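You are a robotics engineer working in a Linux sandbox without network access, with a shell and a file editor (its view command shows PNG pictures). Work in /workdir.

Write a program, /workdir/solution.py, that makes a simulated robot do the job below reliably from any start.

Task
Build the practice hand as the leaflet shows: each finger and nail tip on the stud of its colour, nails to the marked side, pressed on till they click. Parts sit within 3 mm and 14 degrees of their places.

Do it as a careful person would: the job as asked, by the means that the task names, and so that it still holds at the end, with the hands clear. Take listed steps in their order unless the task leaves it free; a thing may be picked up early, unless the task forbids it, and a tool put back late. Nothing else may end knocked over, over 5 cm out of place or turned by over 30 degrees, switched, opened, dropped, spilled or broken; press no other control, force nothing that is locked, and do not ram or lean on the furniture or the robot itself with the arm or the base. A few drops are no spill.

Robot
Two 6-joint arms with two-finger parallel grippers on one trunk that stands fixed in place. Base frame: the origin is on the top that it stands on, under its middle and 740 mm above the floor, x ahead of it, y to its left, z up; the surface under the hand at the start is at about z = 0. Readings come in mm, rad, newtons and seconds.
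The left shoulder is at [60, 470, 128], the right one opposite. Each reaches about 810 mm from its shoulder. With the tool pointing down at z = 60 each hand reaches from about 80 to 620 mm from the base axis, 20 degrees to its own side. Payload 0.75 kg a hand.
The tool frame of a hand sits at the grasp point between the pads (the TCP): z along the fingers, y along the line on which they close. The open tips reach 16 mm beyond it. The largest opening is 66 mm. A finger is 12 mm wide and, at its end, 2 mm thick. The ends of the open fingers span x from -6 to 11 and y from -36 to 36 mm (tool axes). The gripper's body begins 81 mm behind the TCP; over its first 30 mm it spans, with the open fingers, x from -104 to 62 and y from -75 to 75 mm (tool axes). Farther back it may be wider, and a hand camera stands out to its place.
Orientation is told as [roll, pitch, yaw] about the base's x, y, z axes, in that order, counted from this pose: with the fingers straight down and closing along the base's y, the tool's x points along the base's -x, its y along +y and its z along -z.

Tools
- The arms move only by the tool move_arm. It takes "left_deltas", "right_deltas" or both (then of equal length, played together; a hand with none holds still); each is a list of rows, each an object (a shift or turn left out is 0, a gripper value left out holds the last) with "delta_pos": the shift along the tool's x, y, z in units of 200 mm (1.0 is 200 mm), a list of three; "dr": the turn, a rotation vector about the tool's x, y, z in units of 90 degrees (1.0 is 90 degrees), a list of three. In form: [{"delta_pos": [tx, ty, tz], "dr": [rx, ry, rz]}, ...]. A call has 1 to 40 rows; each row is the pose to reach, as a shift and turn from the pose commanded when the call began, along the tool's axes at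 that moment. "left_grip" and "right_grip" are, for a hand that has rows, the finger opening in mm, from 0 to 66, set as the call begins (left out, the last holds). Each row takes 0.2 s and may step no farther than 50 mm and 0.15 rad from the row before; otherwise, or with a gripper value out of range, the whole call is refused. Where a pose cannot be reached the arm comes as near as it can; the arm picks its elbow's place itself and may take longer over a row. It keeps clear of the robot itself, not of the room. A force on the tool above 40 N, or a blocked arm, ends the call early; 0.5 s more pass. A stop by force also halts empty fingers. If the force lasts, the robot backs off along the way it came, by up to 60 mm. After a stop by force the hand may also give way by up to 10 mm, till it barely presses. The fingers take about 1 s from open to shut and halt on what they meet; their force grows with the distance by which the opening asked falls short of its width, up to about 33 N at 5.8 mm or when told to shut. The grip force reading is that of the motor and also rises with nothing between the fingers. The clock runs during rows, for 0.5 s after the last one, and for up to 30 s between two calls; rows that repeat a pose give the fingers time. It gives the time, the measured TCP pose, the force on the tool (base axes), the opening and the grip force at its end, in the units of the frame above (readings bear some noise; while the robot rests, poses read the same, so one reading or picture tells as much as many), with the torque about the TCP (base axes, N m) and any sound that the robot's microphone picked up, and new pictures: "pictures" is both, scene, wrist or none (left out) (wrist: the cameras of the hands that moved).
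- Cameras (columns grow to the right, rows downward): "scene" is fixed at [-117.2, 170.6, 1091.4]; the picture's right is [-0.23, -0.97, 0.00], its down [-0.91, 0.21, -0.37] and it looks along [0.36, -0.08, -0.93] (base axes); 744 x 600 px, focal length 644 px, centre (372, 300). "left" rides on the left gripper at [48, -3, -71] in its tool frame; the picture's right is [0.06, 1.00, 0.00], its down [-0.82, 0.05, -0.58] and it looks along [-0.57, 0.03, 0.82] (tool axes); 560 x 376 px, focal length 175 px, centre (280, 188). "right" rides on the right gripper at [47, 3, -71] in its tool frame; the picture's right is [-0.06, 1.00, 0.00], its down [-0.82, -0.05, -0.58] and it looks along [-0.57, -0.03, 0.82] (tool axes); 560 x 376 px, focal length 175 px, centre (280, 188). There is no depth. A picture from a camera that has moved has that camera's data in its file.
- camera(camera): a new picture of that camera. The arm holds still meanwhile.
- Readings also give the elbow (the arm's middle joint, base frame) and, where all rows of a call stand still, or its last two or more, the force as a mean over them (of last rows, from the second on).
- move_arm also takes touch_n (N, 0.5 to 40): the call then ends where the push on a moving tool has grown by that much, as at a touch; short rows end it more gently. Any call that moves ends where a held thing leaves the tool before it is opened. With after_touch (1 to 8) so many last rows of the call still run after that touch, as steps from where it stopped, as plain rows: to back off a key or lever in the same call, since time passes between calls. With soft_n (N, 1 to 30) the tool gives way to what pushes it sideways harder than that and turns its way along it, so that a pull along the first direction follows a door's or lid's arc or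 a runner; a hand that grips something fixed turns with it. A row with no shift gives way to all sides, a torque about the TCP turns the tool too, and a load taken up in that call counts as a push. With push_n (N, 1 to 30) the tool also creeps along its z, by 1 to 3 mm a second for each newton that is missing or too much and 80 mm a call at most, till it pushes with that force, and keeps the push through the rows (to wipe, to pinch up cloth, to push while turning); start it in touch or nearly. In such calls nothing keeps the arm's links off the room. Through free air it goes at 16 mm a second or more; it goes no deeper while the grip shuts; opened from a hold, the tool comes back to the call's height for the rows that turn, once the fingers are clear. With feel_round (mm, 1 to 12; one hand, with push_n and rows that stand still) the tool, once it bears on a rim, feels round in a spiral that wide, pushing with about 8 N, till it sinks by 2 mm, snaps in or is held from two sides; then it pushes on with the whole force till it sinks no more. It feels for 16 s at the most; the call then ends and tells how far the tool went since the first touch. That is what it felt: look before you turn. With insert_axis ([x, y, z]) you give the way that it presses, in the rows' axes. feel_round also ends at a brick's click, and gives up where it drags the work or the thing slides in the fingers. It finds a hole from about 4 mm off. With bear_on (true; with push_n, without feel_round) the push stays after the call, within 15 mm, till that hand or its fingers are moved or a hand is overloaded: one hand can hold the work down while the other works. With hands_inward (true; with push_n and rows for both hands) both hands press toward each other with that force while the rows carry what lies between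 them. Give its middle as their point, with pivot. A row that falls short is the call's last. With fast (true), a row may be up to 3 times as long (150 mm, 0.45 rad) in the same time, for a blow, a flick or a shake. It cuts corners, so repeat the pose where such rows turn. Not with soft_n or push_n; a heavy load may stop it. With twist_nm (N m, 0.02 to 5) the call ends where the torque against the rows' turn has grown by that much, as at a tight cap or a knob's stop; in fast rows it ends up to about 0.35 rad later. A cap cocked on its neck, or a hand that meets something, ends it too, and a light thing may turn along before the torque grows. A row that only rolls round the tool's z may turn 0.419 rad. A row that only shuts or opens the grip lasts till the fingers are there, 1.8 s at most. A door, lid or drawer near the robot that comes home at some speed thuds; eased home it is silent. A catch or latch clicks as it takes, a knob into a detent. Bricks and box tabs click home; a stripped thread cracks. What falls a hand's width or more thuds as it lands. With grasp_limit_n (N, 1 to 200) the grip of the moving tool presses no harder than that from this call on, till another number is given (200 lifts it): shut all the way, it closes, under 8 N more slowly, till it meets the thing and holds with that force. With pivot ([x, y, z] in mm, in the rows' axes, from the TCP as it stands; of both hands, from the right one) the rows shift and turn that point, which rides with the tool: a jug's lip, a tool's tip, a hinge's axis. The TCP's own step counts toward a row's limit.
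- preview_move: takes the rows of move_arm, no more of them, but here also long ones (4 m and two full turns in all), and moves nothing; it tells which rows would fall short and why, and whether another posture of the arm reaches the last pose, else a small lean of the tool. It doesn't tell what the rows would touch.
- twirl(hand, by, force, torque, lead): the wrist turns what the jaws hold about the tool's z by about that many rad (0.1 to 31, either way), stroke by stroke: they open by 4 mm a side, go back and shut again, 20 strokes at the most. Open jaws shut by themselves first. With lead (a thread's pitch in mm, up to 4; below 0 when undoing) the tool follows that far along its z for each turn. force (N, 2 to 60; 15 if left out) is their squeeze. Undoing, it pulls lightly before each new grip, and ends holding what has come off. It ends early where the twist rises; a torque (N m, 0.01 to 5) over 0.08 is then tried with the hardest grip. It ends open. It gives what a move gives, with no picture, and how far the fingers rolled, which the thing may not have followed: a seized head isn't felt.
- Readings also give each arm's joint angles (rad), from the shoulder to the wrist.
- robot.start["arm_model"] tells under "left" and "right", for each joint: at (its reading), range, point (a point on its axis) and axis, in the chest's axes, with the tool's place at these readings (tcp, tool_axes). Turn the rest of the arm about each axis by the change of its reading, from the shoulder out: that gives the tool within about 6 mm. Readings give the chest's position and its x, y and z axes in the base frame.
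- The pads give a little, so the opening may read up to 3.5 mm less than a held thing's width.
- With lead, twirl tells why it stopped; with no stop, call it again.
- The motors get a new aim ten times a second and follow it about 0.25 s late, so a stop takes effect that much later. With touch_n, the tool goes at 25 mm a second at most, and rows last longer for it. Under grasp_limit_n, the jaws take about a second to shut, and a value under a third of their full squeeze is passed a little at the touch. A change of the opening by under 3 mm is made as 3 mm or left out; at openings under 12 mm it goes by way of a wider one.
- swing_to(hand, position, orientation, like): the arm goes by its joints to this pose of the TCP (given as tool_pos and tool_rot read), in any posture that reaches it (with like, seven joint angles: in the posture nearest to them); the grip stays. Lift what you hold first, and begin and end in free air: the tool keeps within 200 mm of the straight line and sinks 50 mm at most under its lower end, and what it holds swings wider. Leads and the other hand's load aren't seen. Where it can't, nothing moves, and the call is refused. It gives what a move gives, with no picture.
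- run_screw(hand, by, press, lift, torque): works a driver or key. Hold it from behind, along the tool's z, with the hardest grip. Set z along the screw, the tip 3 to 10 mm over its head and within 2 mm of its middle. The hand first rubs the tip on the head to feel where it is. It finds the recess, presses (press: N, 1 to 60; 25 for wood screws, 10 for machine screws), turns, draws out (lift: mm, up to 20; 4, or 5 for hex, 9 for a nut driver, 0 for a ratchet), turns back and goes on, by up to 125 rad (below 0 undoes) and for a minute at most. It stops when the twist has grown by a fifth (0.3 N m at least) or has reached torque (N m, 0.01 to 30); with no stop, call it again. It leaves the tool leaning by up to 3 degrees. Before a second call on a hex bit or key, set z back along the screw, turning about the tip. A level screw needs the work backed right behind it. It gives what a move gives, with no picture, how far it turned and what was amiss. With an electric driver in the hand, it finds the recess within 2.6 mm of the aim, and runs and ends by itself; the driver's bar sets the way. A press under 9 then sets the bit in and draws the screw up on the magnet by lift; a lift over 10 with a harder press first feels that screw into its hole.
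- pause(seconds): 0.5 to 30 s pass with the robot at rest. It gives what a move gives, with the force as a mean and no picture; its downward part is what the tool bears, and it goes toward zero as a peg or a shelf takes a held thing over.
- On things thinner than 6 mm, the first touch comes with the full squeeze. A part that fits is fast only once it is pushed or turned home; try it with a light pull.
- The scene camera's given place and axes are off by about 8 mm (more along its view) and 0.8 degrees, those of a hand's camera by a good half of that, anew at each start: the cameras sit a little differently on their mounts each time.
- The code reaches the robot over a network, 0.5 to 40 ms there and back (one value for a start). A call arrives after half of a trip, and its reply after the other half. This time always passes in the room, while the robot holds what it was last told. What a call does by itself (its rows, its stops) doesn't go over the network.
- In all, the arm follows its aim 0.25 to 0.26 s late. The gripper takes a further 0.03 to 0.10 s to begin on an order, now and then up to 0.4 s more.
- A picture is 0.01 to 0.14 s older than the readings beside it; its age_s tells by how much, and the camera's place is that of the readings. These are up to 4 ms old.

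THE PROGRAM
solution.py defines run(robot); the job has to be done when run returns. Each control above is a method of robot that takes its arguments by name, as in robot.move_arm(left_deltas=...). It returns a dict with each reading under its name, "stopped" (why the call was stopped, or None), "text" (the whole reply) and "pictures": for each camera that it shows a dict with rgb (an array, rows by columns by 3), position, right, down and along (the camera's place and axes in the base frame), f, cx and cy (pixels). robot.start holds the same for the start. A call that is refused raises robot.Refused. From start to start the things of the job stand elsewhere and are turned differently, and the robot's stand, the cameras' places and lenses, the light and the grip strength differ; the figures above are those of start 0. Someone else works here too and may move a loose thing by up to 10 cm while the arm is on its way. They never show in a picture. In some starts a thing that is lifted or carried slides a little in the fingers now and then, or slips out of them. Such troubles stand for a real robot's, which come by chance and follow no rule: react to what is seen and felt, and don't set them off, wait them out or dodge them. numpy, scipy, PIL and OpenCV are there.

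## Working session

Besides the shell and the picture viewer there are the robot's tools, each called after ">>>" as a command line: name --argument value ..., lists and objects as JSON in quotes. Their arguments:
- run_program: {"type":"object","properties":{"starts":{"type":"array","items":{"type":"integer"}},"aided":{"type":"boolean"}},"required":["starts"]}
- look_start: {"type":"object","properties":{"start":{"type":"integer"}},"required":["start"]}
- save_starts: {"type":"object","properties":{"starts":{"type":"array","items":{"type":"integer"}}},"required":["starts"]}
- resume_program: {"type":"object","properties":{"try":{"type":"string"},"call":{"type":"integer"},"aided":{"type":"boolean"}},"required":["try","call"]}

Start 0 reads:
time: 0.0
left_tool_pos: [300.0, 468.9, 324.2]
left_tool_rot: [0.002, 0.018, 0.0]
left_force: [0.0, -0.2, 0.5]
left_moment: [0.02, 0.03, 0.02]
left_grip_width: 65.9
left_gripper_force: 0.1
left_joint angles: [0.005, -0.333, 0.0, 1.588, -0.002, 1.902, 0.003]
left_elbow: [17.9, 469.9, 431.0]
right_tool_pos: [298.2, -354.4, 339.1]
right_tool_rot: [-0.007, 0.016, 0.002]
right_force: [-0.2, 0.3, -1.0]
right_moment: [-0.01, 0.01, 0.0]
right_grip_width: 65.9
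right_gripper_force: 0.1
right_joint angles: [0.452, -0.237, 0.0, 1.45, 0.0, 1.948, 0.45]
right_elbow: [49.0, -476.0, 434.2]
chest position: [0.1, -0.0, 128.0]
chest axes: [[1.0, 0.0004, 0.0], [-0.0004, 1.0, 0.0], [0.0, 0.0, 1.0]]
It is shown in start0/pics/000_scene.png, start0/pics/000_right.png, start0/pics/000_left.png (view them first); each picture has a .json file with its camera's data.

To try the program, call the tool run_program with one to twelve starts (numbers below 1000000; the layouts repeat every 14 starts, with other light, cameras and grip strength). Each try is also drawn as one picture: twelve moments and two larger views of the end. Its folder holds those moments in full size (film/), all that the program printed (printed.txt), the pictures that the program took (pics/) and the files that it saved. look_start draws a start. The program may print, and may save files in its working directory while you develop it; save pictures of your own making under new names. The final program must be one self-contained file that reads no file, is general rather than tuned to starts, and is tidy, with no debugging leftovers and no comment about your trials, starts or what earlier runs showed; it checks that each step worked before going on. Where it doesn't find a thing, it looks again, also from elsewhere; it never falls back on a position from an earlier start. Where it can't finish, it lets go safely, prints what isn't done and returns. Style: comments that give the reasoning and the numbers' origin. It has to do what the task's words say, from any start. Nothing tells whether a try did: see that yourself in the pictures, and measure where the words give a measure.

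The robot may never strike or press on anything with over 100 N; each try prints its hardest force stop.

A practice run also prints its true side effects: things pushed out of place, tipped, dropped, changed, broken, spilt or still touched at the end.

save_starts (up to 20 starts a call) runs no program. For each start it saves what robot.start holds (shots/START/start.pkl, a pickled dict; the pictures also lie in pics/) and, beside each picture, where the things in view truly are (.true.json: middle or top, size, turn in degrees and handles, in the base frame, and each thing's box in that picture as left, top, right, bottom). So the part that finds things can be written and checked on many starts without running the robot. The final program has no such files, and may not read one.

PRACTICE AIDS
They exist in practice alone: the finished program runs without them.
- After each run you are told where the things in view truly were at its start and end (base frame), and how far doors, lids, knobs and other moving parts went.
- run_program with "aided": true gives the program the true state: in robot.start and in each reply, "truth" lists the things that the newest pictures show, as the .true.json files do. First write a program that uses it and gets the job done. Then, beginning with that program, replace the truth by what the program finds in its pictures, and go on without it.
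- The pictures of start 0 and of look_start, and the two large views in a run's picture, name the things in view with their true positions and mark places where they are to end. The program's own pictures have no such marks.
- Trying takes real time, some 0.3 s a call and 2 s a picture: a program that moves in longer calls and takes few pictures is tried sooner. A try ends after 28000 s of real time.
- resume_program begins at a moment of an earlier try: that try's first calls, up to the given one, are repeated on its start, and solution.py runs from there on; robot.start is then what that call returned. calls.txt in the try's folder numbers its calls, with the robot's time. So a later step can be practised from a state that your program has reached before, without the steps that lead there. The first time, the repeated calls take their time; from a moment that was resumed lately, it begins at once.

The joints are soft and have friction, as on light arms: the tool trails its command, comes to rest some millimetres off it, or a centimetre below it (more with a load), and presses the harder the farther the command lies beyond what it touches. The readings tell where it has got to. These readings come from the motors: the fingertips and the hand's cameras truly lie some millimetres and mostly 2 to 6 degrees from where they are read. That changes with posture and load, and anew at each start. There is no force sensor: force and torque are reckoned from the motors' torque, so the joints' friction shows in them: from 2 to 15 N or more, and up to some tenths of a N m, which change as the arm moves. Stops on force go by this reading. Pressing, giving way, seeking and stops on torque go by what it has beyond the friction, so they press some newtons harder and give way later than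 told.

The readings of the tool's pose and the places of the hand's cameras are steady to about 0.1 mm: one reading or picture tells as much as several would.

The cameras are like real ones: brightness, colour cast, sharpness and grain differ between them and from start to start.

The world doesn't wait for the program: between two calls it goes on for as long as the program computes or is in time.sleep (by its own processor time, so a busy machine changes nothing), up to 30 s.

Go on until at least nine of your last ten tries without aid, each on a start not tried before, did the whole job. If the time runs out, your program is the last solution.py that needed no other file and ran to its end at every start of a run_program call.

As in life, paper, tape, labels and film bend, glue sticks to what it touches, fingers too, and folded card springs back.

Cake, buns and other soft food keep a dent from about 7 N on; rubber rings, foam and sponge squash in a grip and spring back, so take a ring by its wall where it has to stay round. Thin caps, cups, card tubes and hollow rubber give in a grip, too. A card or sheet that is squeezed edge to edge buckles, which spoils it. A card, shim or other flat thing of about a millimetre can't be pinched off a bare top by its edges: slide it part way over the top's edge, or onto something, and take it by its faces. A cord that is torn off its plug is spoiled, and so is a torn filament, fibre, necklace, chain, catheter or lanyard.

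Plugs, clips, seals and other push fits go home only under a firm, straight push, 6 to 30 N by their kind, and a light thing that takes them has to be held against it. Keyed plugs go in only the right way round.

```bash
cd /workdir; ls -laR . | head -50; cat start0/pics/*.json; nproc; python3 -c "import cv2, scipy, numpy; print(cv2.__version__, scipy.__version__, numpy.__version__)"; python3 --version
```

```text
.:
total 16
drwxr-xr-x  4 agent agent 4096 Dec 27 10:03 .
drwxr-xr-x 22 root  root  4096 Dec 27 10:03 ..
drwxr-xr-x  2 agent agent 4096 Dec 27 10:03 pics
drwxr-xr-x  3 agent agent 4096 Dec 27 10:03 start0

./pics:
total 8
drwxr-xr-x 2 agent agent 4096 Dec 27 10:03 .
drwxr-xr-x 4 agent agent 4096 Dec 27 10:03 ..

./start0:
total 12
drwxr-xr-x 3 agent agent 4096 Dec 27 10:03 .
drwxr-xr-x 4 agent agent 4096 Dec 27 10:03 ..
drwxr-xr-x 2 agent agent 4096 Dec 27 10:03 pics

./start0/pics:
total 1280
drwxr-xr-x 2 agent agent   4096 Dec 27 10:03 .
drwxr-xr-x 3 agent agent   4096 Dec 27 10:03 ..
-rw-r--r-- 1 agent agent    195 Jan  1  1970 000_left.json
-rw-r--r-- 1 agent agent 296634 Jan  1  1970 000_left.png
-rw-r--r-- 1 agent agent    198 Jan  1  1970 000_right.json
-rw-r--r-- 1 agent agent 268026 Jan  1  1970 000_right.png
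-rw-r--r-- 1 agent agent    198 Jan  1  1970 000_scene.json
-rw-r--r-- 1 agent agent 720603 Jan  1  1970 000_scene.png
{"position": [254.0, 466.6, 395.8], "right": [-0.0592, 0.9982, 0.0021], "down": [0.8272, 0.0479, 0.5599], "along": [0.5589, 0.0349, -0.8286], "f": 175.4, "cx": 280.0, "cy": 188.0, "age_s": 0.031}{"position": [251.1, -351.2, 411.0], "right": [0.0588, 0.9982, -0.0082], "down": [0.8264, -0.0442, 0.5613], "along": [0.5599, -0.0397, -0.8276], "f": 175.4, "cx": 280.0, "cy": 188.0, "age_s": 0.021}{"position": [-117.2, 170.6, 1091.4], "right": [-0.2251, -0.9743, 0.0], "down": [-0.9058, 0.2093, -0.3684], "along": [0.3589, -0.0829, -0.9297], "f": 643.6, "cx": 372.0, "cy": 300.0, "age_s": 0.077}2
4.12.0 1.16.1 2.3.5
Python 3.13.15
```

View /workdir/start0/pics/000_scene.png

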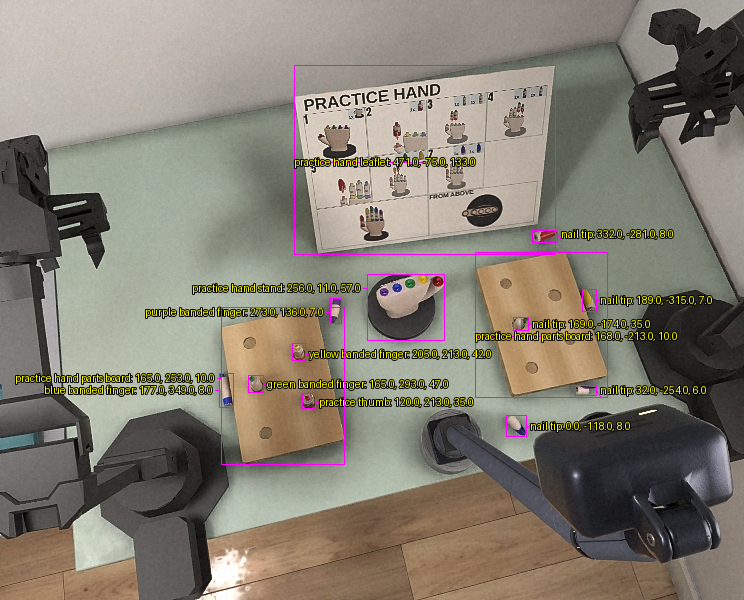

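View /workdir/start0/pics/000_right.png

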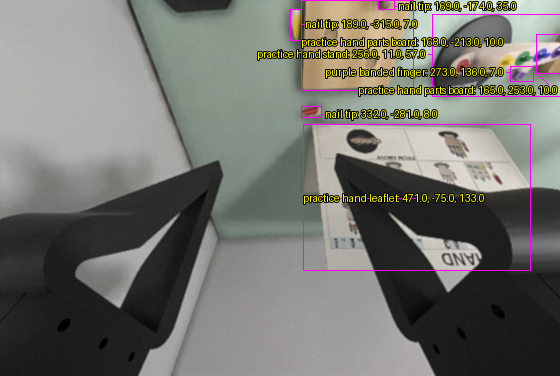

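View /workdir/start0/pics/000_left.png

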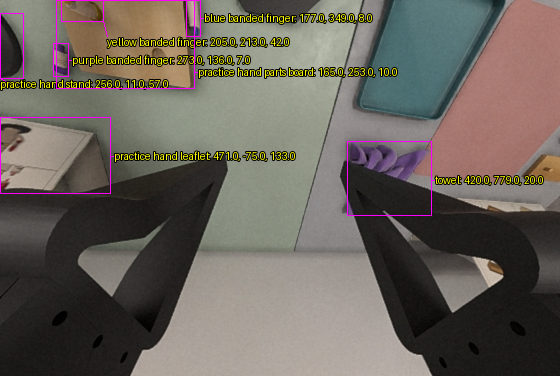

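>>> save_starts --starts '[0,1,2,3,4,5,6,7,8,9,10,11,12,13]'

```text
shots/0: start.pkl, pics/000_scene.true.json, pics/000_right.true.json, pics/000_left.true.json
shots/1: start.pkl, pics/000_scene.true.json, pics/000_right.true.json, pics/000_left.true.json
shots/2: start.pkl, pics/000_scene.true.json, pics/000_right.true.json, pics/000_left.true.json
shots/3: start.pkl, pics/000_scene.true.json, pics/000_right.true.json, pics/000_left.true.json
shots/4: start.pkl, pics/000_scene.true.json, pics/000_right.true.json, pics/000_left.true.json
shots/5: start.pkl, pics/000_scene.true.json, pics/000_right.true.json, pics/000_left.true.json
shots/6: start.pkl, pics/000_scene.true.json, pics/000_right.true.json, pics/000_left.true.json
shots/7: start.pkl, pics/000_scene.true.json, pics/000_right.true.json, pics/000_left.true.json
shots/8: start.pkl, pics/000_scene.true.json, pics/000_right.true.json, pics/000_left.true.json
shots/9: start.pkl, pics/000_scene.true.json, pics/000_right.true.json, pics/000_left.true.json
shots/10: start.pkl, pics/000_scene.true.json, pics/000_right.true.json, pics/000_left.true.json
shots/11: start.pkl, pics/000_scene.true.json, pics/000_right.true.json, pics/000_left.true.json
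shots/12: start.pkl, pics/000_scene.true.json, pics/000_right.true.json, pics/000_left.true.json
shots/13: start.pkl, pics/000_scene.true.json, pics/000_right.true.json, pics/000_left.true.json
```

```bash
cd /workdir; ls -R shots/0; cat shots/0/pics/000_scene.true.json; python3 -c "
import pickle
d=pickle.load(open('shots/0/start.pkl','rb'))
for k,v in d.items():
    if k=='pictures':
        for c,p in v.items(): print(c,{a:(b if a!='rgb' else b.shape) for a,b in p.items()})
    else: print(k,repr(v))
"
```

```text
shots/0:
pics
start.pkl

shots/0/pics:
000_left.json
000_left.png
000_left.true.json
000_right.json
000_right.png
000_right.true.json
000_scene.json
000_scene.png
000_scene.true.json
{"time_s": 0.0, "things": [{"name": "practice hand stand", "centre": [256.0, 11.0, 57.0], "size": [138.0, 124.0, 114.0], "yaw": 96.0, "tilt": 0, "foot_top_z": [0.0, 114.0], "box": [367, 274, 444, 340]}, {"name": "practice thumb", "centre": [120.0, 213.0, 35.0], "size": [20.0, 20.0, 40.0], "yaw": -90.0, "tilt": 0, "foot_top_z": [15.0, 55.0], "box": [302, 393, 315, 408]}, {"name": "nail tip", "centre": [332.0, -281.0, 8.0], "size": [18.0, 19.0, 42.0], "yaw": -178.0, "tilt": 99, "foot_top_z": [-8.0, 25.0], "box": [532, 230, 557, 242]}, {"name": "yellow banded finger", "centre": [205.0, 213.0, 42.0], "size": [17.0, 17.0, 54.0], "yaw": -55.0, "tilt": 0, "foot_top_z": [15.0, 69.0], "box": [292, 343, 305, 360]}, {"name": "nail tip", "centre": [189.0, -315.0, 7.0], "size": [16.0, 17.0, 38.0], "yaw": -89.0, "tilt": 99, "foot_top_z": [-7.0, 22.0], "box": [582, 289, 596, 311]}, {"name": "green banded finger", "centre": [165.0, 293.0, 47.0], "size": [18.0, 18.0, 63.0], "yaw": 127.0, "tilt": 0, "foot_top_z": [15.0, 78.0], "box": [248, 375, 263, 392]}, {"name": "nail tip", "centre": [169.0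, -174.0, 35.0], "size": [17.0, 18.0, 40.0], "yaw": -32.0, "tilt": 0, "foot_top_z": [15.0, 55.0], "box": [513, 317, 528, 330]}, {"name": "blue banded finger", "centre": [177.0, 349.0, 8.0], "size": [17.0, 17.0, 58.0], "yaw": 95.0, "tilt": 90, "foot_top_z": [-2.0, 19.0], "box": [219, 373, 233, 407]}, {"name": "nail tip", "centre": [0.0, -118.0, 8.0], "size": [16.0, 16.0, 37.0], "yaw": -64.0, "tilt": 87, "foot_top_z": [-3.0, 19.0], "box": [506, 415, 526, 436]}, {"name": "purple banded finger", "centre": [273.0, 136.0, 7.0], "size": [15.0, 15.0, 44.0], "yaw": 68.0, "tilt": 90, "foot_top_z": [-3.0, 18.0], "box": [330, 298, 341, 323]}, {"name": "nail tip", "centre": [32.0, -254.0, 6.0], "size": [14.0, 15.0, 35.0], "yaw": -166.0, "tilt": 99, "foot_top_z": [-6.0, 18.0], "box": [575, 385, 596, 395]}, {"name": "practice hand parts board", "centre": [168.0, -213.0, 10.0], "size": [170.0, 240.0, 20.0], "yaw": -92.0, "tilt": 0, "foot_top_z": [0.0, 20.0], "box": [475, 252, 607, 397]}, {"name": "practice hand parts board", "centre": [165.0, 253.0, 10.0], "size": [170.0, 240.0, 20.0], "yaw": -90.0, "tilt": 0, "foot_top_z": [0.0, 20.0], "box": [221, 307, 344, 464]}, {"name": "practice hand leaflet", "centre": [471.0, -75.0, 133.0], "size": [420.0, 193.0, 265.0], "yaw": -95.0, "tilt": 0, "foot_top_z": [0.0, 265.0], "box": [294, 65, 555, 254]}, {"name": "towel", "centre": [420.0, 779.0, 20.0], "corners": [[340.0, 905.0, 8.0], [342.0, 677.0, 22.0], [550.0, 745.0, 25.0], [519.0, 846.0, 3.0]], "top_z": 61.0, "own_corners": [[342.0, 677.0, 22.0], [396.0, 792.0, 2.0], [340.0, 905.0, 8.0], [535.0, 748.0, 3.0]], "lies_open": 0.36}]}stopped None
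text 'time: 0.0\nleft_tool_pos: [300.0, 468.9, 324.2]\nleft_tool_rot: [0.002, 0.018, 0.0]\nleft_force: [0.0, -0.2, 0.5]\nleft_moment: [0.02, 0.03, 0.02]\nleft_grip_width: 65.9\nleft_gripper_force: 0.1\nleft_joint angles: [0.005, -0.333, 0.0, 1.588, -0.002, 1.902, 0.003]\nleft_elbow: [17.9, 469.9, 431.0]\nright_tool_pos: [298.2, -354.4, 339.1]\nright_tool_rot: [-0.007, 0.016, 0.002]\nright_force: [-0.2, 0.3, -1.0]\nright_moment: [-0.01, 0.01, 0.0]\nright_grip_width: 65.9\nright_gripper_force: 0.1\nright_joint angles: [0.452, -0.237, 0.0, 1.45, 0.0, 1.948, 0.45]\nright_elbow: [49.0, -476.0, 434.2]\nchest position: [0.1, -0.0, 128.0]\nchest axes: [[1.0, 0.0004, 0.0], [-0.0004, 1.0, 0.0], [0.0, 0.0, 1.0]]'
time 0.0
left_tool_pos [300.0, 468.9, 324.2]
left_tool_rot [0.002, 0.018, 0.0]
left_force [0.0, -0.2, 0.5]
left_moment [0.02, 0.03, 0.02]
left_grip_width 65.9
left_gripper_force 0.1
left_joint angles [0.005, -0.333, 0.0, 1.588, -0.002, 1.902, 0.003]
left_elbow [17.9, 469.9, 431.0]
right_tool_pos [298.2, -354.4, 339.1]
right_tool_rot [-0.007, 0.016, 0.002]
right_force [-0.2, 0.3, -1.0]
right_moment [-0.01, 0.01, 0.0]
right_grip_width 65.9
right_gripper_force 0.1
right_joint angles [0.452, -0.237, 0.0, 1.45, 0.0, 1.948, 0.45]
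right_elbow [49.0, -476.0, 434.2]
chest position [0.1, -0.0, 128.0]
chest axes [[1.0, 0.0004, 0.0], [-0.0004, 1.0, 0.0], [0.0, 0.0, 1.0]]
scene {'position': array([-117.2,  170.6, 1091.4]), 'right': array([-0.2251, -0.9743,  0.    ]), 'down': array([-0.9058,  0.2093, -0.3684]), 'along': array([ 0.3589, -0.0829, -0.9297]), 'f': 643.6, 'cx': 372.0, 'cy': 300.0, 'age_s': 0.077, 'rgb': (600, 744, 3)}
right {'position': array([ 251.1, -351.2,  411. ]), 'right': array([ 0.0588,  0.9982, -0.0082]), 'down': array([ 0.8264, -0.0442,  0.5613]), 'along': array([ 0.5599, -0.0397, -0.8276]), 'f': 175.4, 'cx': 280.0, 'cy': 188.0, 'age_s': 0.021, 'rgb': (376, 560, 3)}
left {'position': array([254. , 466.6, 395.8]), 'right': array([-0.0592,  0.9982,  0.0021]), 'down': array([0.8272, 0.0479, 0.5599]), 'along': array([ 0.5589,  0.0349, -0.8286]), 'f': 175.4, 'cx': 280.0, 'cy': 188.0, 'age_s': 0.031, 'rgb': (376, 560, 3)}
arm_model {'left': {'at': [0.00593, -0.33266, 0.0, 1.58912, -0.00087, 1.90276, 0.00384], 'range': [[-3.05433, 3.05433], [-1.81514, 1.22173], [0.0, 0.0], [0.03491, 3.10669], [-3.05433, 3.05433], [-1.8326, 2.19911], [-3.05433, 3.05433]], 'point': [[60.0, 470.0, -48.0], [60.0, 470.0, 0.0], [60.0, 470.0, 0.0], [18.3, 470.2, 303.0], [208.5, 469.1, 364.9], [303.6, 468.6, 395.8], [301.8, 468.7, 291.1]], 'axis': [[0.0, 0.0, -1.0], [0.0059, 1.0, 0.0], [0.0, 0.0, 0.0], [0.0059, 1.0, 0.0], [-0.951, 0.0056, -0.3092], [0.0056, 1.0, 0.0009], [0.0176, -0.001, 0.9998]], 'slides': [False, False, False, False, False, False, False], 'tcp': [300.2, 468.8, 196.1], 'tool_axes': [[-0.9999, 0.0009, 0.0168], [0.0009, 1.0, 0.0009], [-0.0168, 0.001, -0.9999]]}, 'right': {'at': [0.45152, -0.23806, 0.0, 1.45037, 0.0007, 1.94726, 0.45012], 'range': [[-3.05433, 3.05433], [-1.81514, 1.22173], [0.0, 0.0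], [0.03491, 3.10669], [-3.05433, 3.05433], [-1.8326, 2.19911], [-3.05433, 3.05433]], 'point': [[60.0, -470.0, -48.0], [60.0, -470.0, 0.0], [60.0, -470.0, 0.0], [48.4, -475.6, 305.6], [217.0, -393.9, 375.8], [301.2, -353.0, 410.9], [299.5, -353.8, 306.1]], 'axis': [[0.0, 0.0, 1.0], [-0.4363, 0.8998, 0.0], [0.0, 0.0, 0.0], [-0.4363, 0.8998, 0.0], [0.8426, 0.4086, 0.3508], [-0.4365, 0.8997, 0.0006], [-0.0164, -0.0073, -0.9998]], 'slides': [False, False, False, False, False, False, False], 'tcp': [298.0, -354.5, 211.2], 'tool_axes': [[-0.9999, -0.0007, 0.0157], [-0.0008, 1.0, -0.0073], [-0.0157, -0.0073, -0.9999]]}}
```

```bash
cd /workdir; mkdir -p v; cat > show.py <<'E'
import sys,pickle,json,numpy as np,cv2
from PIL import Image
for s in range(14):
    t=json.load(open(f'shots/{s}/pics/000_scene.true.json'))
    d=pickle.load(open(f'shots/{s}/start.pkl','rb'))
    p=d['pictures']['scene']
    print('---',s,p['position'],p['along'],p['f'],p['rgb'].shape, d['left_tool_pos'],d['right_tool_pos'])
    for x in t['things']:
        if 'size' in x: print('   ',x['name'],x['centre'],x['size'],x.get('yaw'),x.get('tilt'))
        else: print('   ',x['name'],x['centre'])
E
python3 show.py
python3 -c "
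from PIL import Image
im=Image.open('shots/0/pics/000_scene.png').crop((285,55,565,265)).resize((1400,1050),Image.LANCZOS);im.save('v/leaf0.png')
im=Image.open('shots/0/pics/000_scene.png').crop((210,220,620,470)).resize((1640,1000),Image.LANCZOS);im.save('v/parts0.png')
"
```

```text
--- 0 [-117.2  170.6 1091.4] [ 0.3589 -0.0829 -0.9297] 643.6 (600, 744, 3) [300.0, 468.9, 324.2] [298.2, -354.4, 339.1]
    practice hand stand [256.0, 11.0, 57.0] [138.0, 124.0, 114.0] 96.0 0
    practice thumb [120.0, 213.0, 35.0] [20.0, 20.0, 40.0] -90.0 0
    nail tip [332.0, -281.0, 8.0] [18.0, 19.0, 42.0] -178.0 99
    yellow banded finger [205.0, 213.0, 42.0] [17.0, 17.0, 54.0] -55.0 0
    nail tip [189.0, -315.0, 7.0] [16.0, 17.0, 38.0] -89.0 99
    green banded finger [165.0, 293.0, 47.0] [18.0, 18.0, 63.0] 127.0 0
    nail tip [169.0, -174.0, 35.0] [17.0, 18.0, 40.0] -32.0 0
    blue banded finger [177.0, 349.0, 8.0] [17.0, 17.0, 58.0] 95.0 90
    nail tip [0.0, -118.0, 8.0] [16.0, 16.0, 37.0] -64.0 87
    purple banded finger [273.0, 136.0, 7.0] [15.0, 15.0, 44.0] 68.0 90
    nail tip [32.0, -254.0, 6.0] [14.0, 15.0, 35.0] -166.0 99
    practice hand parts board [168.0, -213.0, 10.0] [170.0, 240.0, 20.0] -92.0 0
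    practice hand parts board [165.0, 253.0, 10.0] [170.0, 240.0, 20.0] -90.0 0
    practice hand leaflet [471.0, -75.0, 133.0] [420.0, 193.0, 265.0] -95.0 0
    towel [420.0, 779.0, 20.0]
--- 1 [-423.8 -570.5  529.4] [ 0.6813  0.5992 -0.4205] 817.0 (600, 744, 3) [300.0, 469.8, 310.4] [312.7, -378.2, 316.0]
    practice hand stand [175.0, 3.0, 57.0] [138.0, 124.0, 114.0] 150.0 0
    practice thumb [354.0, 197.0, 10.0] [20.0, 20.0, 40.0] 6.0 89
    nail tip [312.0, -266.0, 9.0] [18.0, 19.0, 42.0] 166.0 90
    yellow banded finger [209.0, 154.0, 8.0] [17.0, 17.0, 54.0] -98.0 89
    nail tip [163.0, -110.0, 9.0] [16.0, 17.0, 38.0] -89.0 86
    green banded finger [15.0, 262.0, 9.0] [18.0, 18.0, 63.0] 160.0 90
    nail tip [307.0, -315.0, 9.0] [17.0, 18.0, 40.0] 32.0 87
    blue banded finger [156.0, 128.0, 8.0] [17.0, 17.0, 58.0] 59.0 90
    nail tip [187.0, -218.0, 34.0] [16.0, 16.0, 37.0] 52.0 0
    purple banded finger [37.0, 224.0, 8.0] [15.0, 15.0, 44.0] 180.0 89
    nail tip [122.0, -285.0, 33.0] [14.0, 15.0, 35.0] -84.0 0
    practice hand parts board [176.0, -258.0, 10.0] [170.0, 240.0, 20.0] -104.0 0
    practice hand parts board [165.0, 253.0, 10.0] [170.0, 240.0, 20.0] -90.0 0
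    practice hand leaflet [456.0, 131.0, 133.0] [420.0, 193.0, 265.0] -100.0 0
    towel [420.0, 779.0, 20.0]
    tray [170.0, 767.0, 11.0] [205.0, 205.0, 22.0] -90.0 0
--- 2 [-604.5 -558.5  369.3] [ 0.7875  0.5621 -0.2527] 815.8 (600, 744, 3) [394.5, 471.6, 202.2] [277.1, -314.5, 347.4]
    practice hand stand [147.0, -27.0, 57.0] [138.0, 124.0, 114.0] -82.0 0
    practice thumb [63.0, 184.0, 35.0] [20.0, 20.0, 40.0] -96.0 0
    nail tip [5.0, -204.0, 8.0] [18.0, 19.0, 42.0] 11.0 99
    yellow banded finger [51.0, 112.0, 8.0] [17.0, 17.0, 54.0] -87.0 90
    nail tip [54.0, -220.0, 34.0] [16.0, 17.0, 38.0] -93.0 0
    green banded finger [196.0, 251.0, 47.0] [18.0, 18.0, 63.0] -116.0 0
    nail tip [119.0, -170.0, 8.0] [17.0, 18.0, 40.0] 101.0 99
    blue banded finger [-14.0, 283.0, 8.0] [17.0, 17.0, 58.0] -18.0 90
    nail tip [227.0, -170.0, 7.0] [16.0, 16.0, 37.0] 95.0 99
    nail tip [-20.0, -296.0, 6.0] [14.0, 15.0, 35.0] 157.0 99
    towel [370.0, 729.0, 20.0]
    practice hand parts board [132.0, -265.0, 10.0] [170.0, 240.0, 20.0] -93.0 0
    practice hand leaflet [419.0, -73.0, 133.0] [420.0, 193.0, 265.0] -93.0 0
    tray [120.0, 717.0, 11.0] [205.0, 205.0, 22.0] -90.0 0
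    practice hand parts board [112.0, 219.0, 10.0] [170.0, 240.0, 20.0] -96.0 0
--- 3 [-498.4  638.5  448.7] [ 0.7496 -0.582  -0.3152] 619.8 (600, 744, 3) [300.1, 470.3, 318.6] [289.2, -365.7, 323.0]
    practice hand stand [257.0, 44.0, 57.0] [138.0, 124.0, 114.0] -116.0 0
    practice thumb [295.0, 300.0, 10.0] [20.0, 20.0, 40.0] -169.0 89
    nail tip [273.0, -346.0, 10.0] [18.0, 19.0, 42.0] 136.0 87
    yellow banded finger [208.0, 205.0, 42.0] [17.0, 17.0, 54.0] -53.0 0
    nail tip [80.0, -148.0, 7.0] [16.0, 17.0, 38.0] -79.0 99
    green banded finger [245.0, 286.0, 47.0] [18.0, 18.0, 63.0] -108.0 0
    nail tip [154.0, -126.0, 7.0] [17.0, 18.0, 40.0] -77.0 99
    blue banded finger [28.0, 197.0, 8.0] [17.0, 17.0, 58.0] -173.0 90
    nail tip [228.0, -177.0, 34.0] [16.0, 16.0, 37.0] -156.0 0
    purple banded finger [125.0, 203.0, 37.0] [15.0, 15.0, 44.0] -111.0 0
    nail tip [203.0, -127.0, 6.0] [14.0, 15.0, 35.0] -98.0 100
    practice hand parts board [156.0, -229.0, 10.0] [170.0, 240.0, 20.0] -81.0 0
    practice hand parts board [166.0, 244.0, 10.0] [170.0, 240.0, 20.0] -88.0 0
    towel [420.0, 779.0, 20.0]
--- 4 [-469.3 -510.4  507.5] [ 0.7508  0.5137 -0.4152] 707.4 (600, 744, 3) [396.0, 468.7, 285.0] [334.8, -357.7, 292.3]
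    practice hand stand [167.0, 33.0, 57.0] [138.0, 124.0, 114.0] -71.0 0
    practice thumb [79.0, 137.0, 10.0] [20.0, 20.0, 40.0] -123.0 90
    nail tip [205.0, -257.0, 36.0] [18.0, 19.0, 42.0] -120.0 0
    yellow banded finger [136.0, 351.0, 8.0] [17.0, 17.0, 54.0] 84.0 89
    nail tip [132.0, -96.0, 7.0] [16.0, 17.0, 38.0] -62.0 99
    green banded finger [248.0, 274.0, 47.0] [18.0, 18.0, 63.0] -119.0 0
    nail tip [220.0, -122.0, 7.0] [17.0, 18.0, 40.0] 121.0 99
    blue banded finger [25.0, 288.0, 16.0] [17.0, 17.0, 58.0] 99.0 72
    nail tip [198.0, -319.0, 7.0] [16.0, 16.0, 37.0] -51.0 99
    purple banded finger [114.0, 214.0, 37.0] [15.0, 15.0, 44.0] -54.0 0
    nail tip [122.0, -320.0, 6.0] [14.0, 15.0, 35.0] -99.0 99
    practice hand parts board [165.0, -217.0, 10.0] [170.0, 240.0, 20.0] -90.0 0
    practice hand leaflet [489.0, -89.0, 133.0] [420.0, 193.0, 265.0] -106.0 0
    towel [420.0, 779.0, 20.0]
    practice hand parts board [162.0, 247.0, 10.0] [170.0, 240.0, 20.0] -99.0 0
--- 5 [-415.2  756.3  577.9] [ 0.5837 -0.6795 -0.4444] 572.8 (600, 744, 3) [395.6, 468.8, 236.8] [317.3, -379.5, 243.8]
    practice hand stand [188.0, -30.0, 57.0] [138.0, 124.0, 114.0] 102.0 0
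    practice thumb [30.0, 123.0, 10.0] [20.0, 20.0, 40.0] -180.0 89
    nail tip [31.0, -207.0, 8.0] [18.0, 19.0, 42.0] 27.0 99
    yellow banded finger [214.0, 99.0, 8.0] [17.0, 17.0, 54.0] -96.0 90
    nail tip [35.0, -274.0, 8.0] [16.0, 17.0, 38.0] 172.0 90
    green banded finger [155.0, 300.0, 9.0] [18.0, 18.0, 63.0] 87.0 90
    blue banded finger [106.0, 92.0, 8.0] [17.0, 17.0, 58.0] -105.0 90
    nail tip [245.0, -227.0, 34.0] [16.0, 16.0, 37.0] -165.0 0
    purple banded finger [37.0, 292.0, 8.0] [15.0, 15.0, 44.0] -180.0 89
    nail tip [287.0, -175.0, 6.0] [14.0, 15.0, 35.0] -161.0 99
    practice hand parts board [165.0, -267.0, 10.0] [170.0, 240.0, 20.0] -90.0 0
    towel [420.0, 729.0, 20.0]
    tray [170.0, 717.0, 11.0] [205.0, 205.0, 22.0] -90.0 0
    practice hand parts board [165.0, 203.0, 10.0] [170.0, 240.0, 20.0] -90.0 0
    practice hand leaflet [497.0, -9.0, 133.0] [420.0, 193.0, 265.0] -83.0 0
--- 6 [-133.2 -278.3 1099.1] [ 0.3241  0.2723 -0.906 ] 584.5 (600, 744, 3) [396.2, 468.6, 282.1] [297.4, -434.3, 289.3]
    practice hand stand [152.0, 24.0, 57.0] [138.0, 124.0, 114.0] -90.0 0
    practice thumb [126.0, 206.0, 35.0] [20.0, 20.0, 40.0] -87.0 0
    nail tip [203.0, -257.0, 36.0] [18.0, 19.0, 42.0] -121.0 0
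    yellow banded finger [211.0, 210.0, 42.0] [17.0, 17.0, 54.0] -52.0 0
    nail tip [44.0, -310.0, 7.0] [16.0, 17.0, 38.0] -88.0 99
    green banded finger [249.0, 349.0, 9.0] [18.0, 18.0, 63.0] 86.0 90
    nail tip [304.0, -144.0, 9.0] [17.0, 18.0, 40.0] 2.0 86
    blue banded finger [189.0, 359.0, 8.0] [17.0, 17.0, 58.0] 90.0 90
    nail tip [60.0, -101.0, 8.0] [16.0, 16.0, 37.0] -74.0 87
    purple banded finger [301.0, 256.0, 7.0] [15.0, 15.0, 44.0] 6.0 90
    nail tip [245.0, -179.0, 33.0] [14.0, 15.0, 35.0] 31.0 0
    practice hand parts board [163.0, -217.0, 10.0] [170.0, 240.0, 20.0] -91.0 0
    towel [420.0, 779.0, 20.0]
    practice hand parts board [169.0, 248.0, 10.0] [170.0, 240.0, 20.0] -87.0 0
--- 7 [-533.5  714.4  410.7] [ 0.7003 -0.6666 -0.2553] 562.7 (600, 744, 3) [394.3, 469.6, 201.6] [254.1, -332.6, 361.1]
    practice hand stand [199.0, 26.0, 57.0] [138.0, 124.0, 114.0] -103.0 0
    practice thumb [112.0, 202.0, 35.0] [20.0, 20.0, 40.0] -94.0 0
    nail tip [303.0, -284.0, 8.0] [18.0, 19.0, 42.0] -5.0 99
    yellow banded finger [264.0, 325.0, 8.0] [17.0, 17.0, 54.0] 89.0 89
    nail tip [268.0, -112.0, 7.0] [16.0, 17.0, 38.0] 79.0 99
    green banded finger [242.0, 273.0, 47.0] [18.0, 18.0, 63.0] -114.0 0
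    nail tip [27.0, -211.0, 8.0] [17.0, 18.0, 40.0] 158.0 90
    blue banded finger [24.0, 196.0, 8.0] [17.0, 17.0, 58.0] -19.0 90
    nail tip [181.0, -340.0, 8.0] [16.0, 16.0, 37.0] -81.0 90
    purple banded finger [128.0, 336.0, 7.0] [15.0, 15.0, 44.0] 95.0 90
    nail tip [162.0, -177.0, 33.0] [14.0, 15.0, 35.0] -65.0 0
    towel [420.0, 779.0, 20.0]
    practice hand parts board [165.0, -217.0, 10.0] [170.0, 240.0, 20.0] -90.0 0
    practice hand parts board [159.0, 238.0, 10.0] [170.0, 240.0, 20.0] -94.0 0
--- 8 [-512.4 -556.7  495.8] [ 0.7468  0.5453 -0.3806] 761.4 (600, 744, 3) [395.8, 471.5, 266.3] [307.7, -352.2, 273.1]
    practice hand stand [148.0, 6.0, 57.0] [138.0, 124.0, 114.0] -100.0 0
    practice thumb [20.0, 213.0, 35.0] [20.0, 20.0, 40.0] -90.0 0
    nail tip [105.0, -257.0, 36.0] [18.0, 19.0, 42.0] -120.0 0
    yellow banded finger [105.0, 213.0, 42.0] [17.0, 17.0, 54.0] -55.0 0
    nail tip [199.0, -183.0, 7.0] [16.0, 17.0, 38.0] 12.0 99
    green banded finger [126.0, 349.0, 9.0] [18.0, 18.0, 63.0] -99.0 90
    nail tip [111.0, -311.0, 9.0] [17.0, 18.0, 40.0] 93.0 88
    blue banded finger [55.0, 352.0, 8.0] [17.0, 17.0, 58.0] 94.0 90
    nail tip [137.0, -78.0, 7.0] [16.0, 16.0, 37.0] 94.0 99
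    purple banded finger [210.0, 196.0, 7.0] [15.0, 15.0, 44.0] -14.0 90
    nail tip [118.0, -113.0, 6.0] [14.0, 15.0, 35.0] 78.0 99
    practice hand parts board [65.0, -217.0, 10.0] [170.0, 240.0, 20.0] -90.0 0
    towel [320.0, 779.0, 20.0]
    practice hand leaflet [381.0, 72.0, 133.0] [420.0, 193.0, 265.0] -102.0 0
--- 9 [-232.7 -472.5  891.5] [ 0.4368  0.4412 -0.7839] 672.6 (600, 744, 3) [394.3, 471.3, 201.8] [238.0, -344.6, 362.9]
    practice hand stand [141.0, 28.0, 57.0] [138.0, 124.0, 114.0] -7.0 0
    practice thumb [94.0, 205.0, 35.0] [20.0, 20.0, 40.0] -80.0 0
    nail tip [64.0, -118.0, 8.0] [18.0, 19.0, 42.0] -116.0 99
    yellow banded finger [178.0, 219.0, 42.0] [17.0, 17.0, 54.0] -45.0 0
    nail tip [172.0, -311.0, 7.0] [16.0, 17.0, 38.0] 78.0 99
    green banded finger [204.0, 305.0, 47.0] [18.0, 18.0, 63.0] -100.0 0
    nail tip [243.0, -112.0, 9.0] [17.0, 18.0, 40.0] 72.0 87
    blue banded finger [46.0, 278.0, 44.0] [17.0, 17.0, 58.0] -10.0 0
    nail tip [246.0, -200.0, 7.0] [16.0, 16.0, 37.0] 23.0 99
    purple banded finger [108.0, 342.0, 8.0] [15.0, 15.0, 44.0] -82.0 89
    nail tip [72.0, -330.0, 7.0] [14.0, 15.0, 35.0] 57.0 90
    towel [370.0, 779.0, 20.0]
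    practice hand parts board [132.0, 252.0, 10.0] [170.0, 240.0, 20.0] -80.0 0
    practice hand parts board [115.0, -217.0, 10.0] [170.0, 240.0, 20.0] -90.0 0
--- 10 [-239.5 -311.2 1417.3] [ 0.2904  0.2401 -0.9263] 759.8 (600, 744, 3) [300.2, 470.6, 319.0] [307.8, -422.7, 324.6]
    practice hand stand [174.0, 16.0, 57.0] [138.0, 124.0, 114.0] 139.0 0
    practice thumb [235.0, 157.0, 10.0] [20.0, 20.0, 40.0] -145.0 89
    nail tip [226.0, -260.0, 36.0] [18.0, 19.0, 42.0] -124.0 0
    yellow banded finger [203.0, 328.0, 28.0] [17.0, 17.0, 54.0] 45.0 90
    nail tip [114.0, -113.0, 8.0] [16.0, 17.0, 38.0] -75.0 90
    green banded finger [311.0, 300.0, 9.0] [18.0, 18.0, 63.0] -1.0 90
    nail tip [125.0, -326.0, 9.0] [17.0, 18.0, 40.0] -101.0 86
    blue banded finger [33.0, 151.0, 8.0] [17.0, 17.0, 58.0] -135.0 90
    nail tip [63.0, -157.0, 7.0] [16.0, 16.0, 37.0] 15.0 99
    purple banded finger [68.0, 341.0, 7.0] [15.0, 15.0, 44.0] -28.0 90
    nail tip [142.0, -255.0, 33.0] [14.0, 15.0, 35.0] -74.0 0
    practice hand parts board [189.0, -218.0, 10.0] [170.0, 240.0, 20.0] -94.0 0
    practice hand parts board [165.0, 253.0, 10.0] [170.0, 240.0, 20.0] -78.0 0
    towel [420.0, 779.0, 20.0]
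--- 11 [-324.8   51.7 1385.5] [ 0.3894 -0.0024 -0.9211] 824.2 (600, 744, 3) [396.7, 469.5, 305.7] [322.6, -367.0, 312.1]
    practice hand stand [164.0, 28.0, 57.0] [138.0, 124.0, 114.0] 75.0 0
    practice thumb [169.0, 365.0, 10.0] [20.0, 20.0, 40.0] 92.0 90
    nail tip [205.0, -257.0, 36.0] [18.0, 19.0, 42.0] -120.0 0
    yellow banded finger [245.0, 156.0, 8.0] [17.0, 17.0, 54.0] 96.0 89
    nail tip [235.0, -337.0, 7.0] [16.0, 17.0, 38.0] 59.0 99
    green banded finger [317.0, 222.0, 9.0] [18.0, 18.0, 63.0] 22.0 90
    nail tip [165.0, -177.0, 35.0] [17.0, 18.0, 40.0] -30.0 0
    blue banded finger [301.0, 179.0, 8.0] [17.0, 17.0, 58.0] 8.0 90
    nail tip [208.0, -115.0, 7.0] [16.0, 16.0, 37.0] 89.0 99
    purple banded finger [125.0, 354.0, 16.0] [15.0, 15.0, 44.0] -161.0 64
    nail tip [23.0, -262.0, 6.0] [14.0, 15.0, 35.0] 159.0 99
    practice hand parts board [165.0, -217.0, 10.0] [170.0, 240.0, 20.0] -90.0 0
    towel [420.0, 779.0, 20.0]
    practice hand parts board [165.0, 253.0, 10.0] [170.0, 240.0, 20.0] -90.0 0
--- 12 [-842.1  741.   507.1] [ 0.8157 -0.5207 -0.2519] 824.2 (600, 744, 3) [396.1, 468.3, 286.7] [387.7, -414.9, 293.6]
    practice hand stand [209.0, 11.0, 57.0] [138.0, 124.0, 114.0] -178.0 0
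    practice thumb [120.0, 213.0, 35.0] [20.0, 20.0, 40.0] -90.0 0
    nail tip [206.0, -245.0, 36.0] [18.0, 19.0, 42.0] -99.0 0
    yellow banded finger [219.0, 347.0, 8.0] [17.0, 17.0, 54.0] -88.0 89
    nail tip [65.0, -215.0, 34.0] [16.0, 17.0, 38.0] -69.0 0
    green banded finger [245.0, 293.0, 47.0] [18.0, 18.0, 63.0] -110.0 0
    nail tip [224.0, -314.0, 9.0] [17.0, 18.0, 40.0] -59.0 86
    blue banded finger [147.0, 150.0, 8.0] [17.0, 17.0, 58.0] -92.0 90
    nail tip [214.0, -156.0, 34.0] [16.0, 16.0, 37.0] -144.0 0
    purple banded finger [205.0, 213.0, 37.0] [15.0, 15.0, 44.0] 86.0 0
    nail tip [60.0, -154.0, 6.0] [14.0, 15.0, 35.0] 117.0 99
    towel [420.0, 779.0, 20.0]
    practice hand parts board [154.0, -223.0, 10.0] [170.0, 240.0, 20.0] -69.0 0
    practice hand leaflet [490.0, 115.0, 133.0] [420.0, 193.0, 265.0] -82.0 0
    practice hand parts board [165.0, 253.0, 10.0] [170.0, 240.0, 20.0] -90.0 0
--- 13 [-460.3 -567.   467.1] [ 0.7353  0.5694 -0.3675] 811.0 (600, 744, 3) [299.8, 469.5, 323.5] [253.0, -390.0, 341.0]
    practice hand stand [253.0, -2.0, 57.0] [138.0, 124.0, 114.0] -134.0 0
    practice thumb [294.0, 332.0, 10.0] [20.0, 20.0, 40.0] -135.0 89
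    nail tip [231.0, -91.0, 9.0] [18.0, 19.0, 42.0] -76.0 90
    yellow banded finger [199.0, 202.0, 42.0] [17.0, 17.0, 54.0] -57.0 0
    nail tip [35.0, -208.0, 7.0] [16.0, 17.0, 38.0] 177.0 99
    green banded finger [242.0, 281.0, 47.0] [18.0, 18.0, 63.0] -112.0 0
    nail tip [251.0, -384.0, 7.0] [17.0, 18.0, 40.0] -77.0 99
    blue banded finger [82.0, 286.0, 44.0] [17.0, 17.0, 58.0] -22.0 0
    nail tip [305.0, -204.0, 19.0] [16.0, 16.0, 37.0] 62.0 0
    purple banded finger [232.0, 335.0, 8.0] [15.0, 15.0, 44.0] -91.0 89
    nail tip [105.0, -312.0, 6.0] [14.0, 15.0, 35.0] 125.0 99
    practice hand parts board [167.0, -219.0, 10.0] [170.0, 240.0, 20.0] -93.0 0
    practice hand parts board [161.0, 243.0, 10.0] [170.0, 240.0, 20.0] -92.0 0
```

View /workdir/v/leaf0.png

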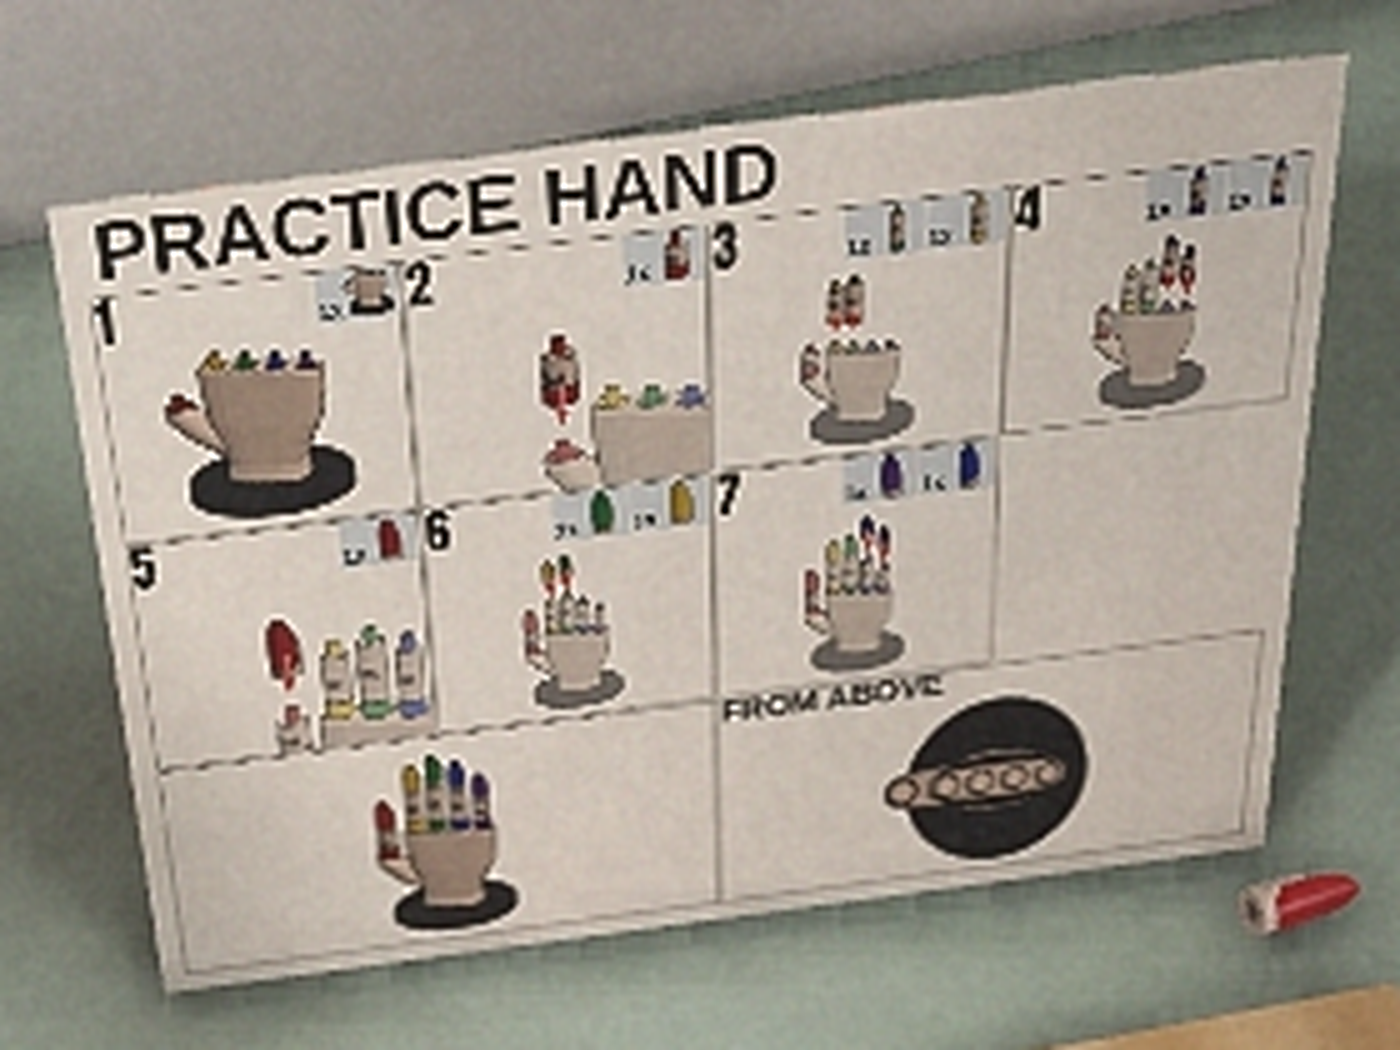

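View /workdir/v/parts0.png

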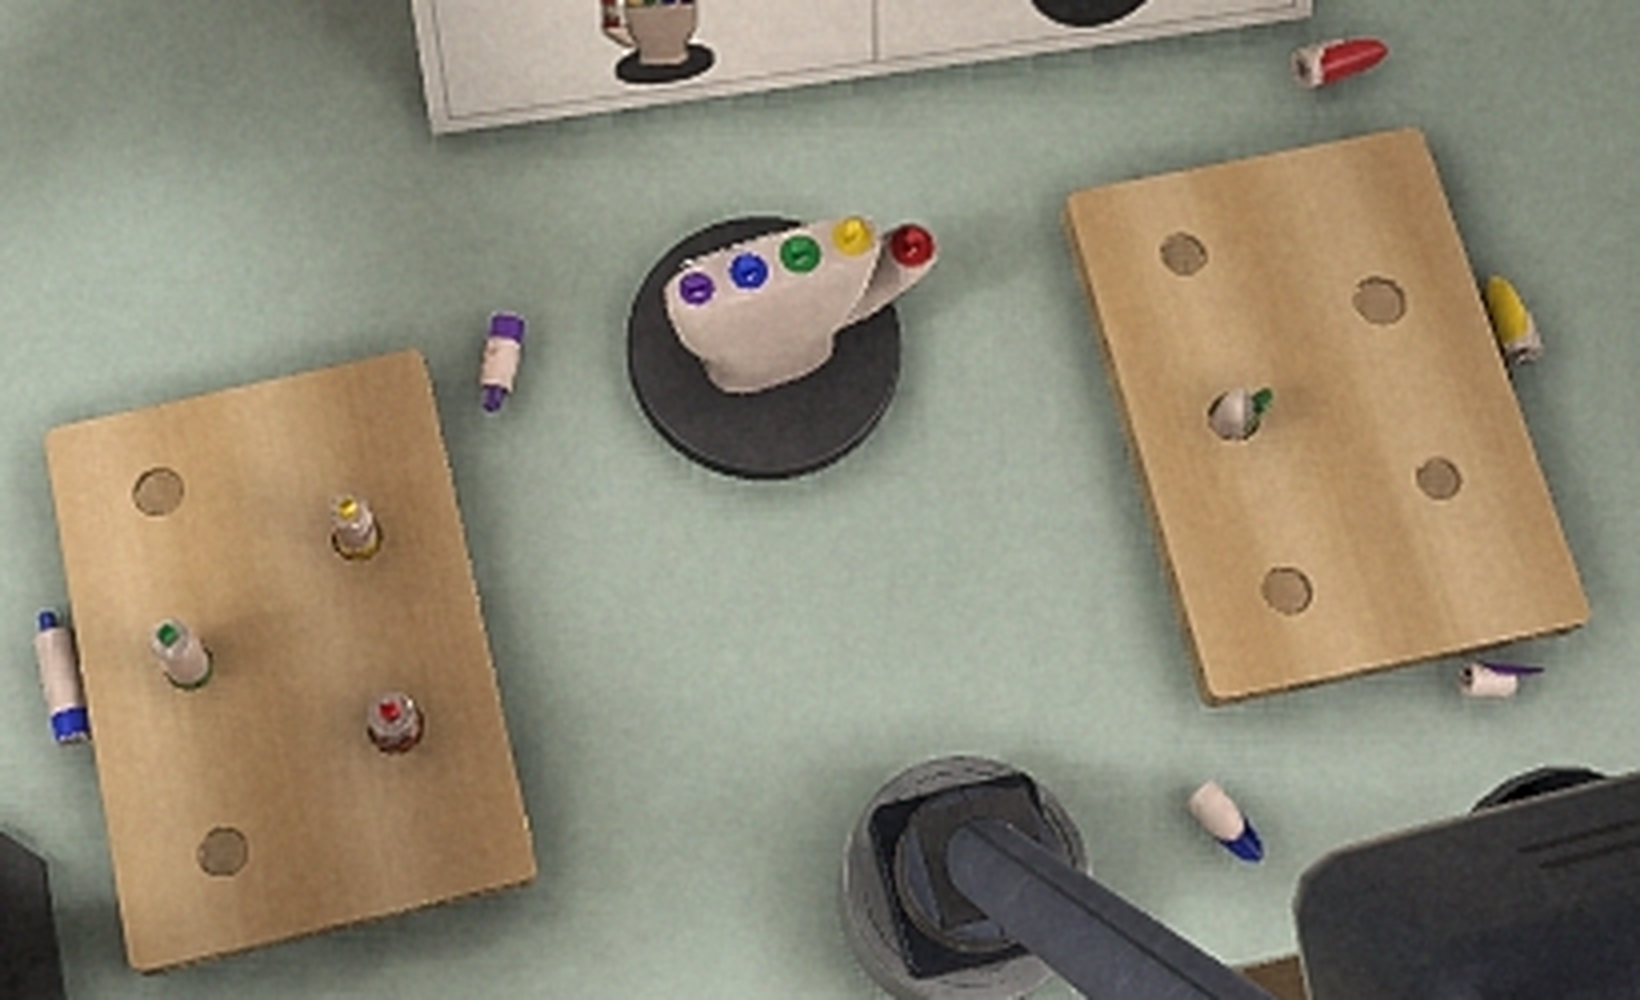

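```bash
cd /workdir; python3 -c "
from PIL import Image
for k,g in enumerate([(1,2,3,4),(5,6,7,8),(9,10,11,12)]):
    W=Image.new('RGB',(1488,1200))
    for i,s in enumerate(g):
        W.paste(Image.open(f'shots/{s}/pics/000_scene.png'),((i%2)*744,(i//2)*600))
    W.save(f'v/m{k}.png')
"
```

```text
(no output)
```

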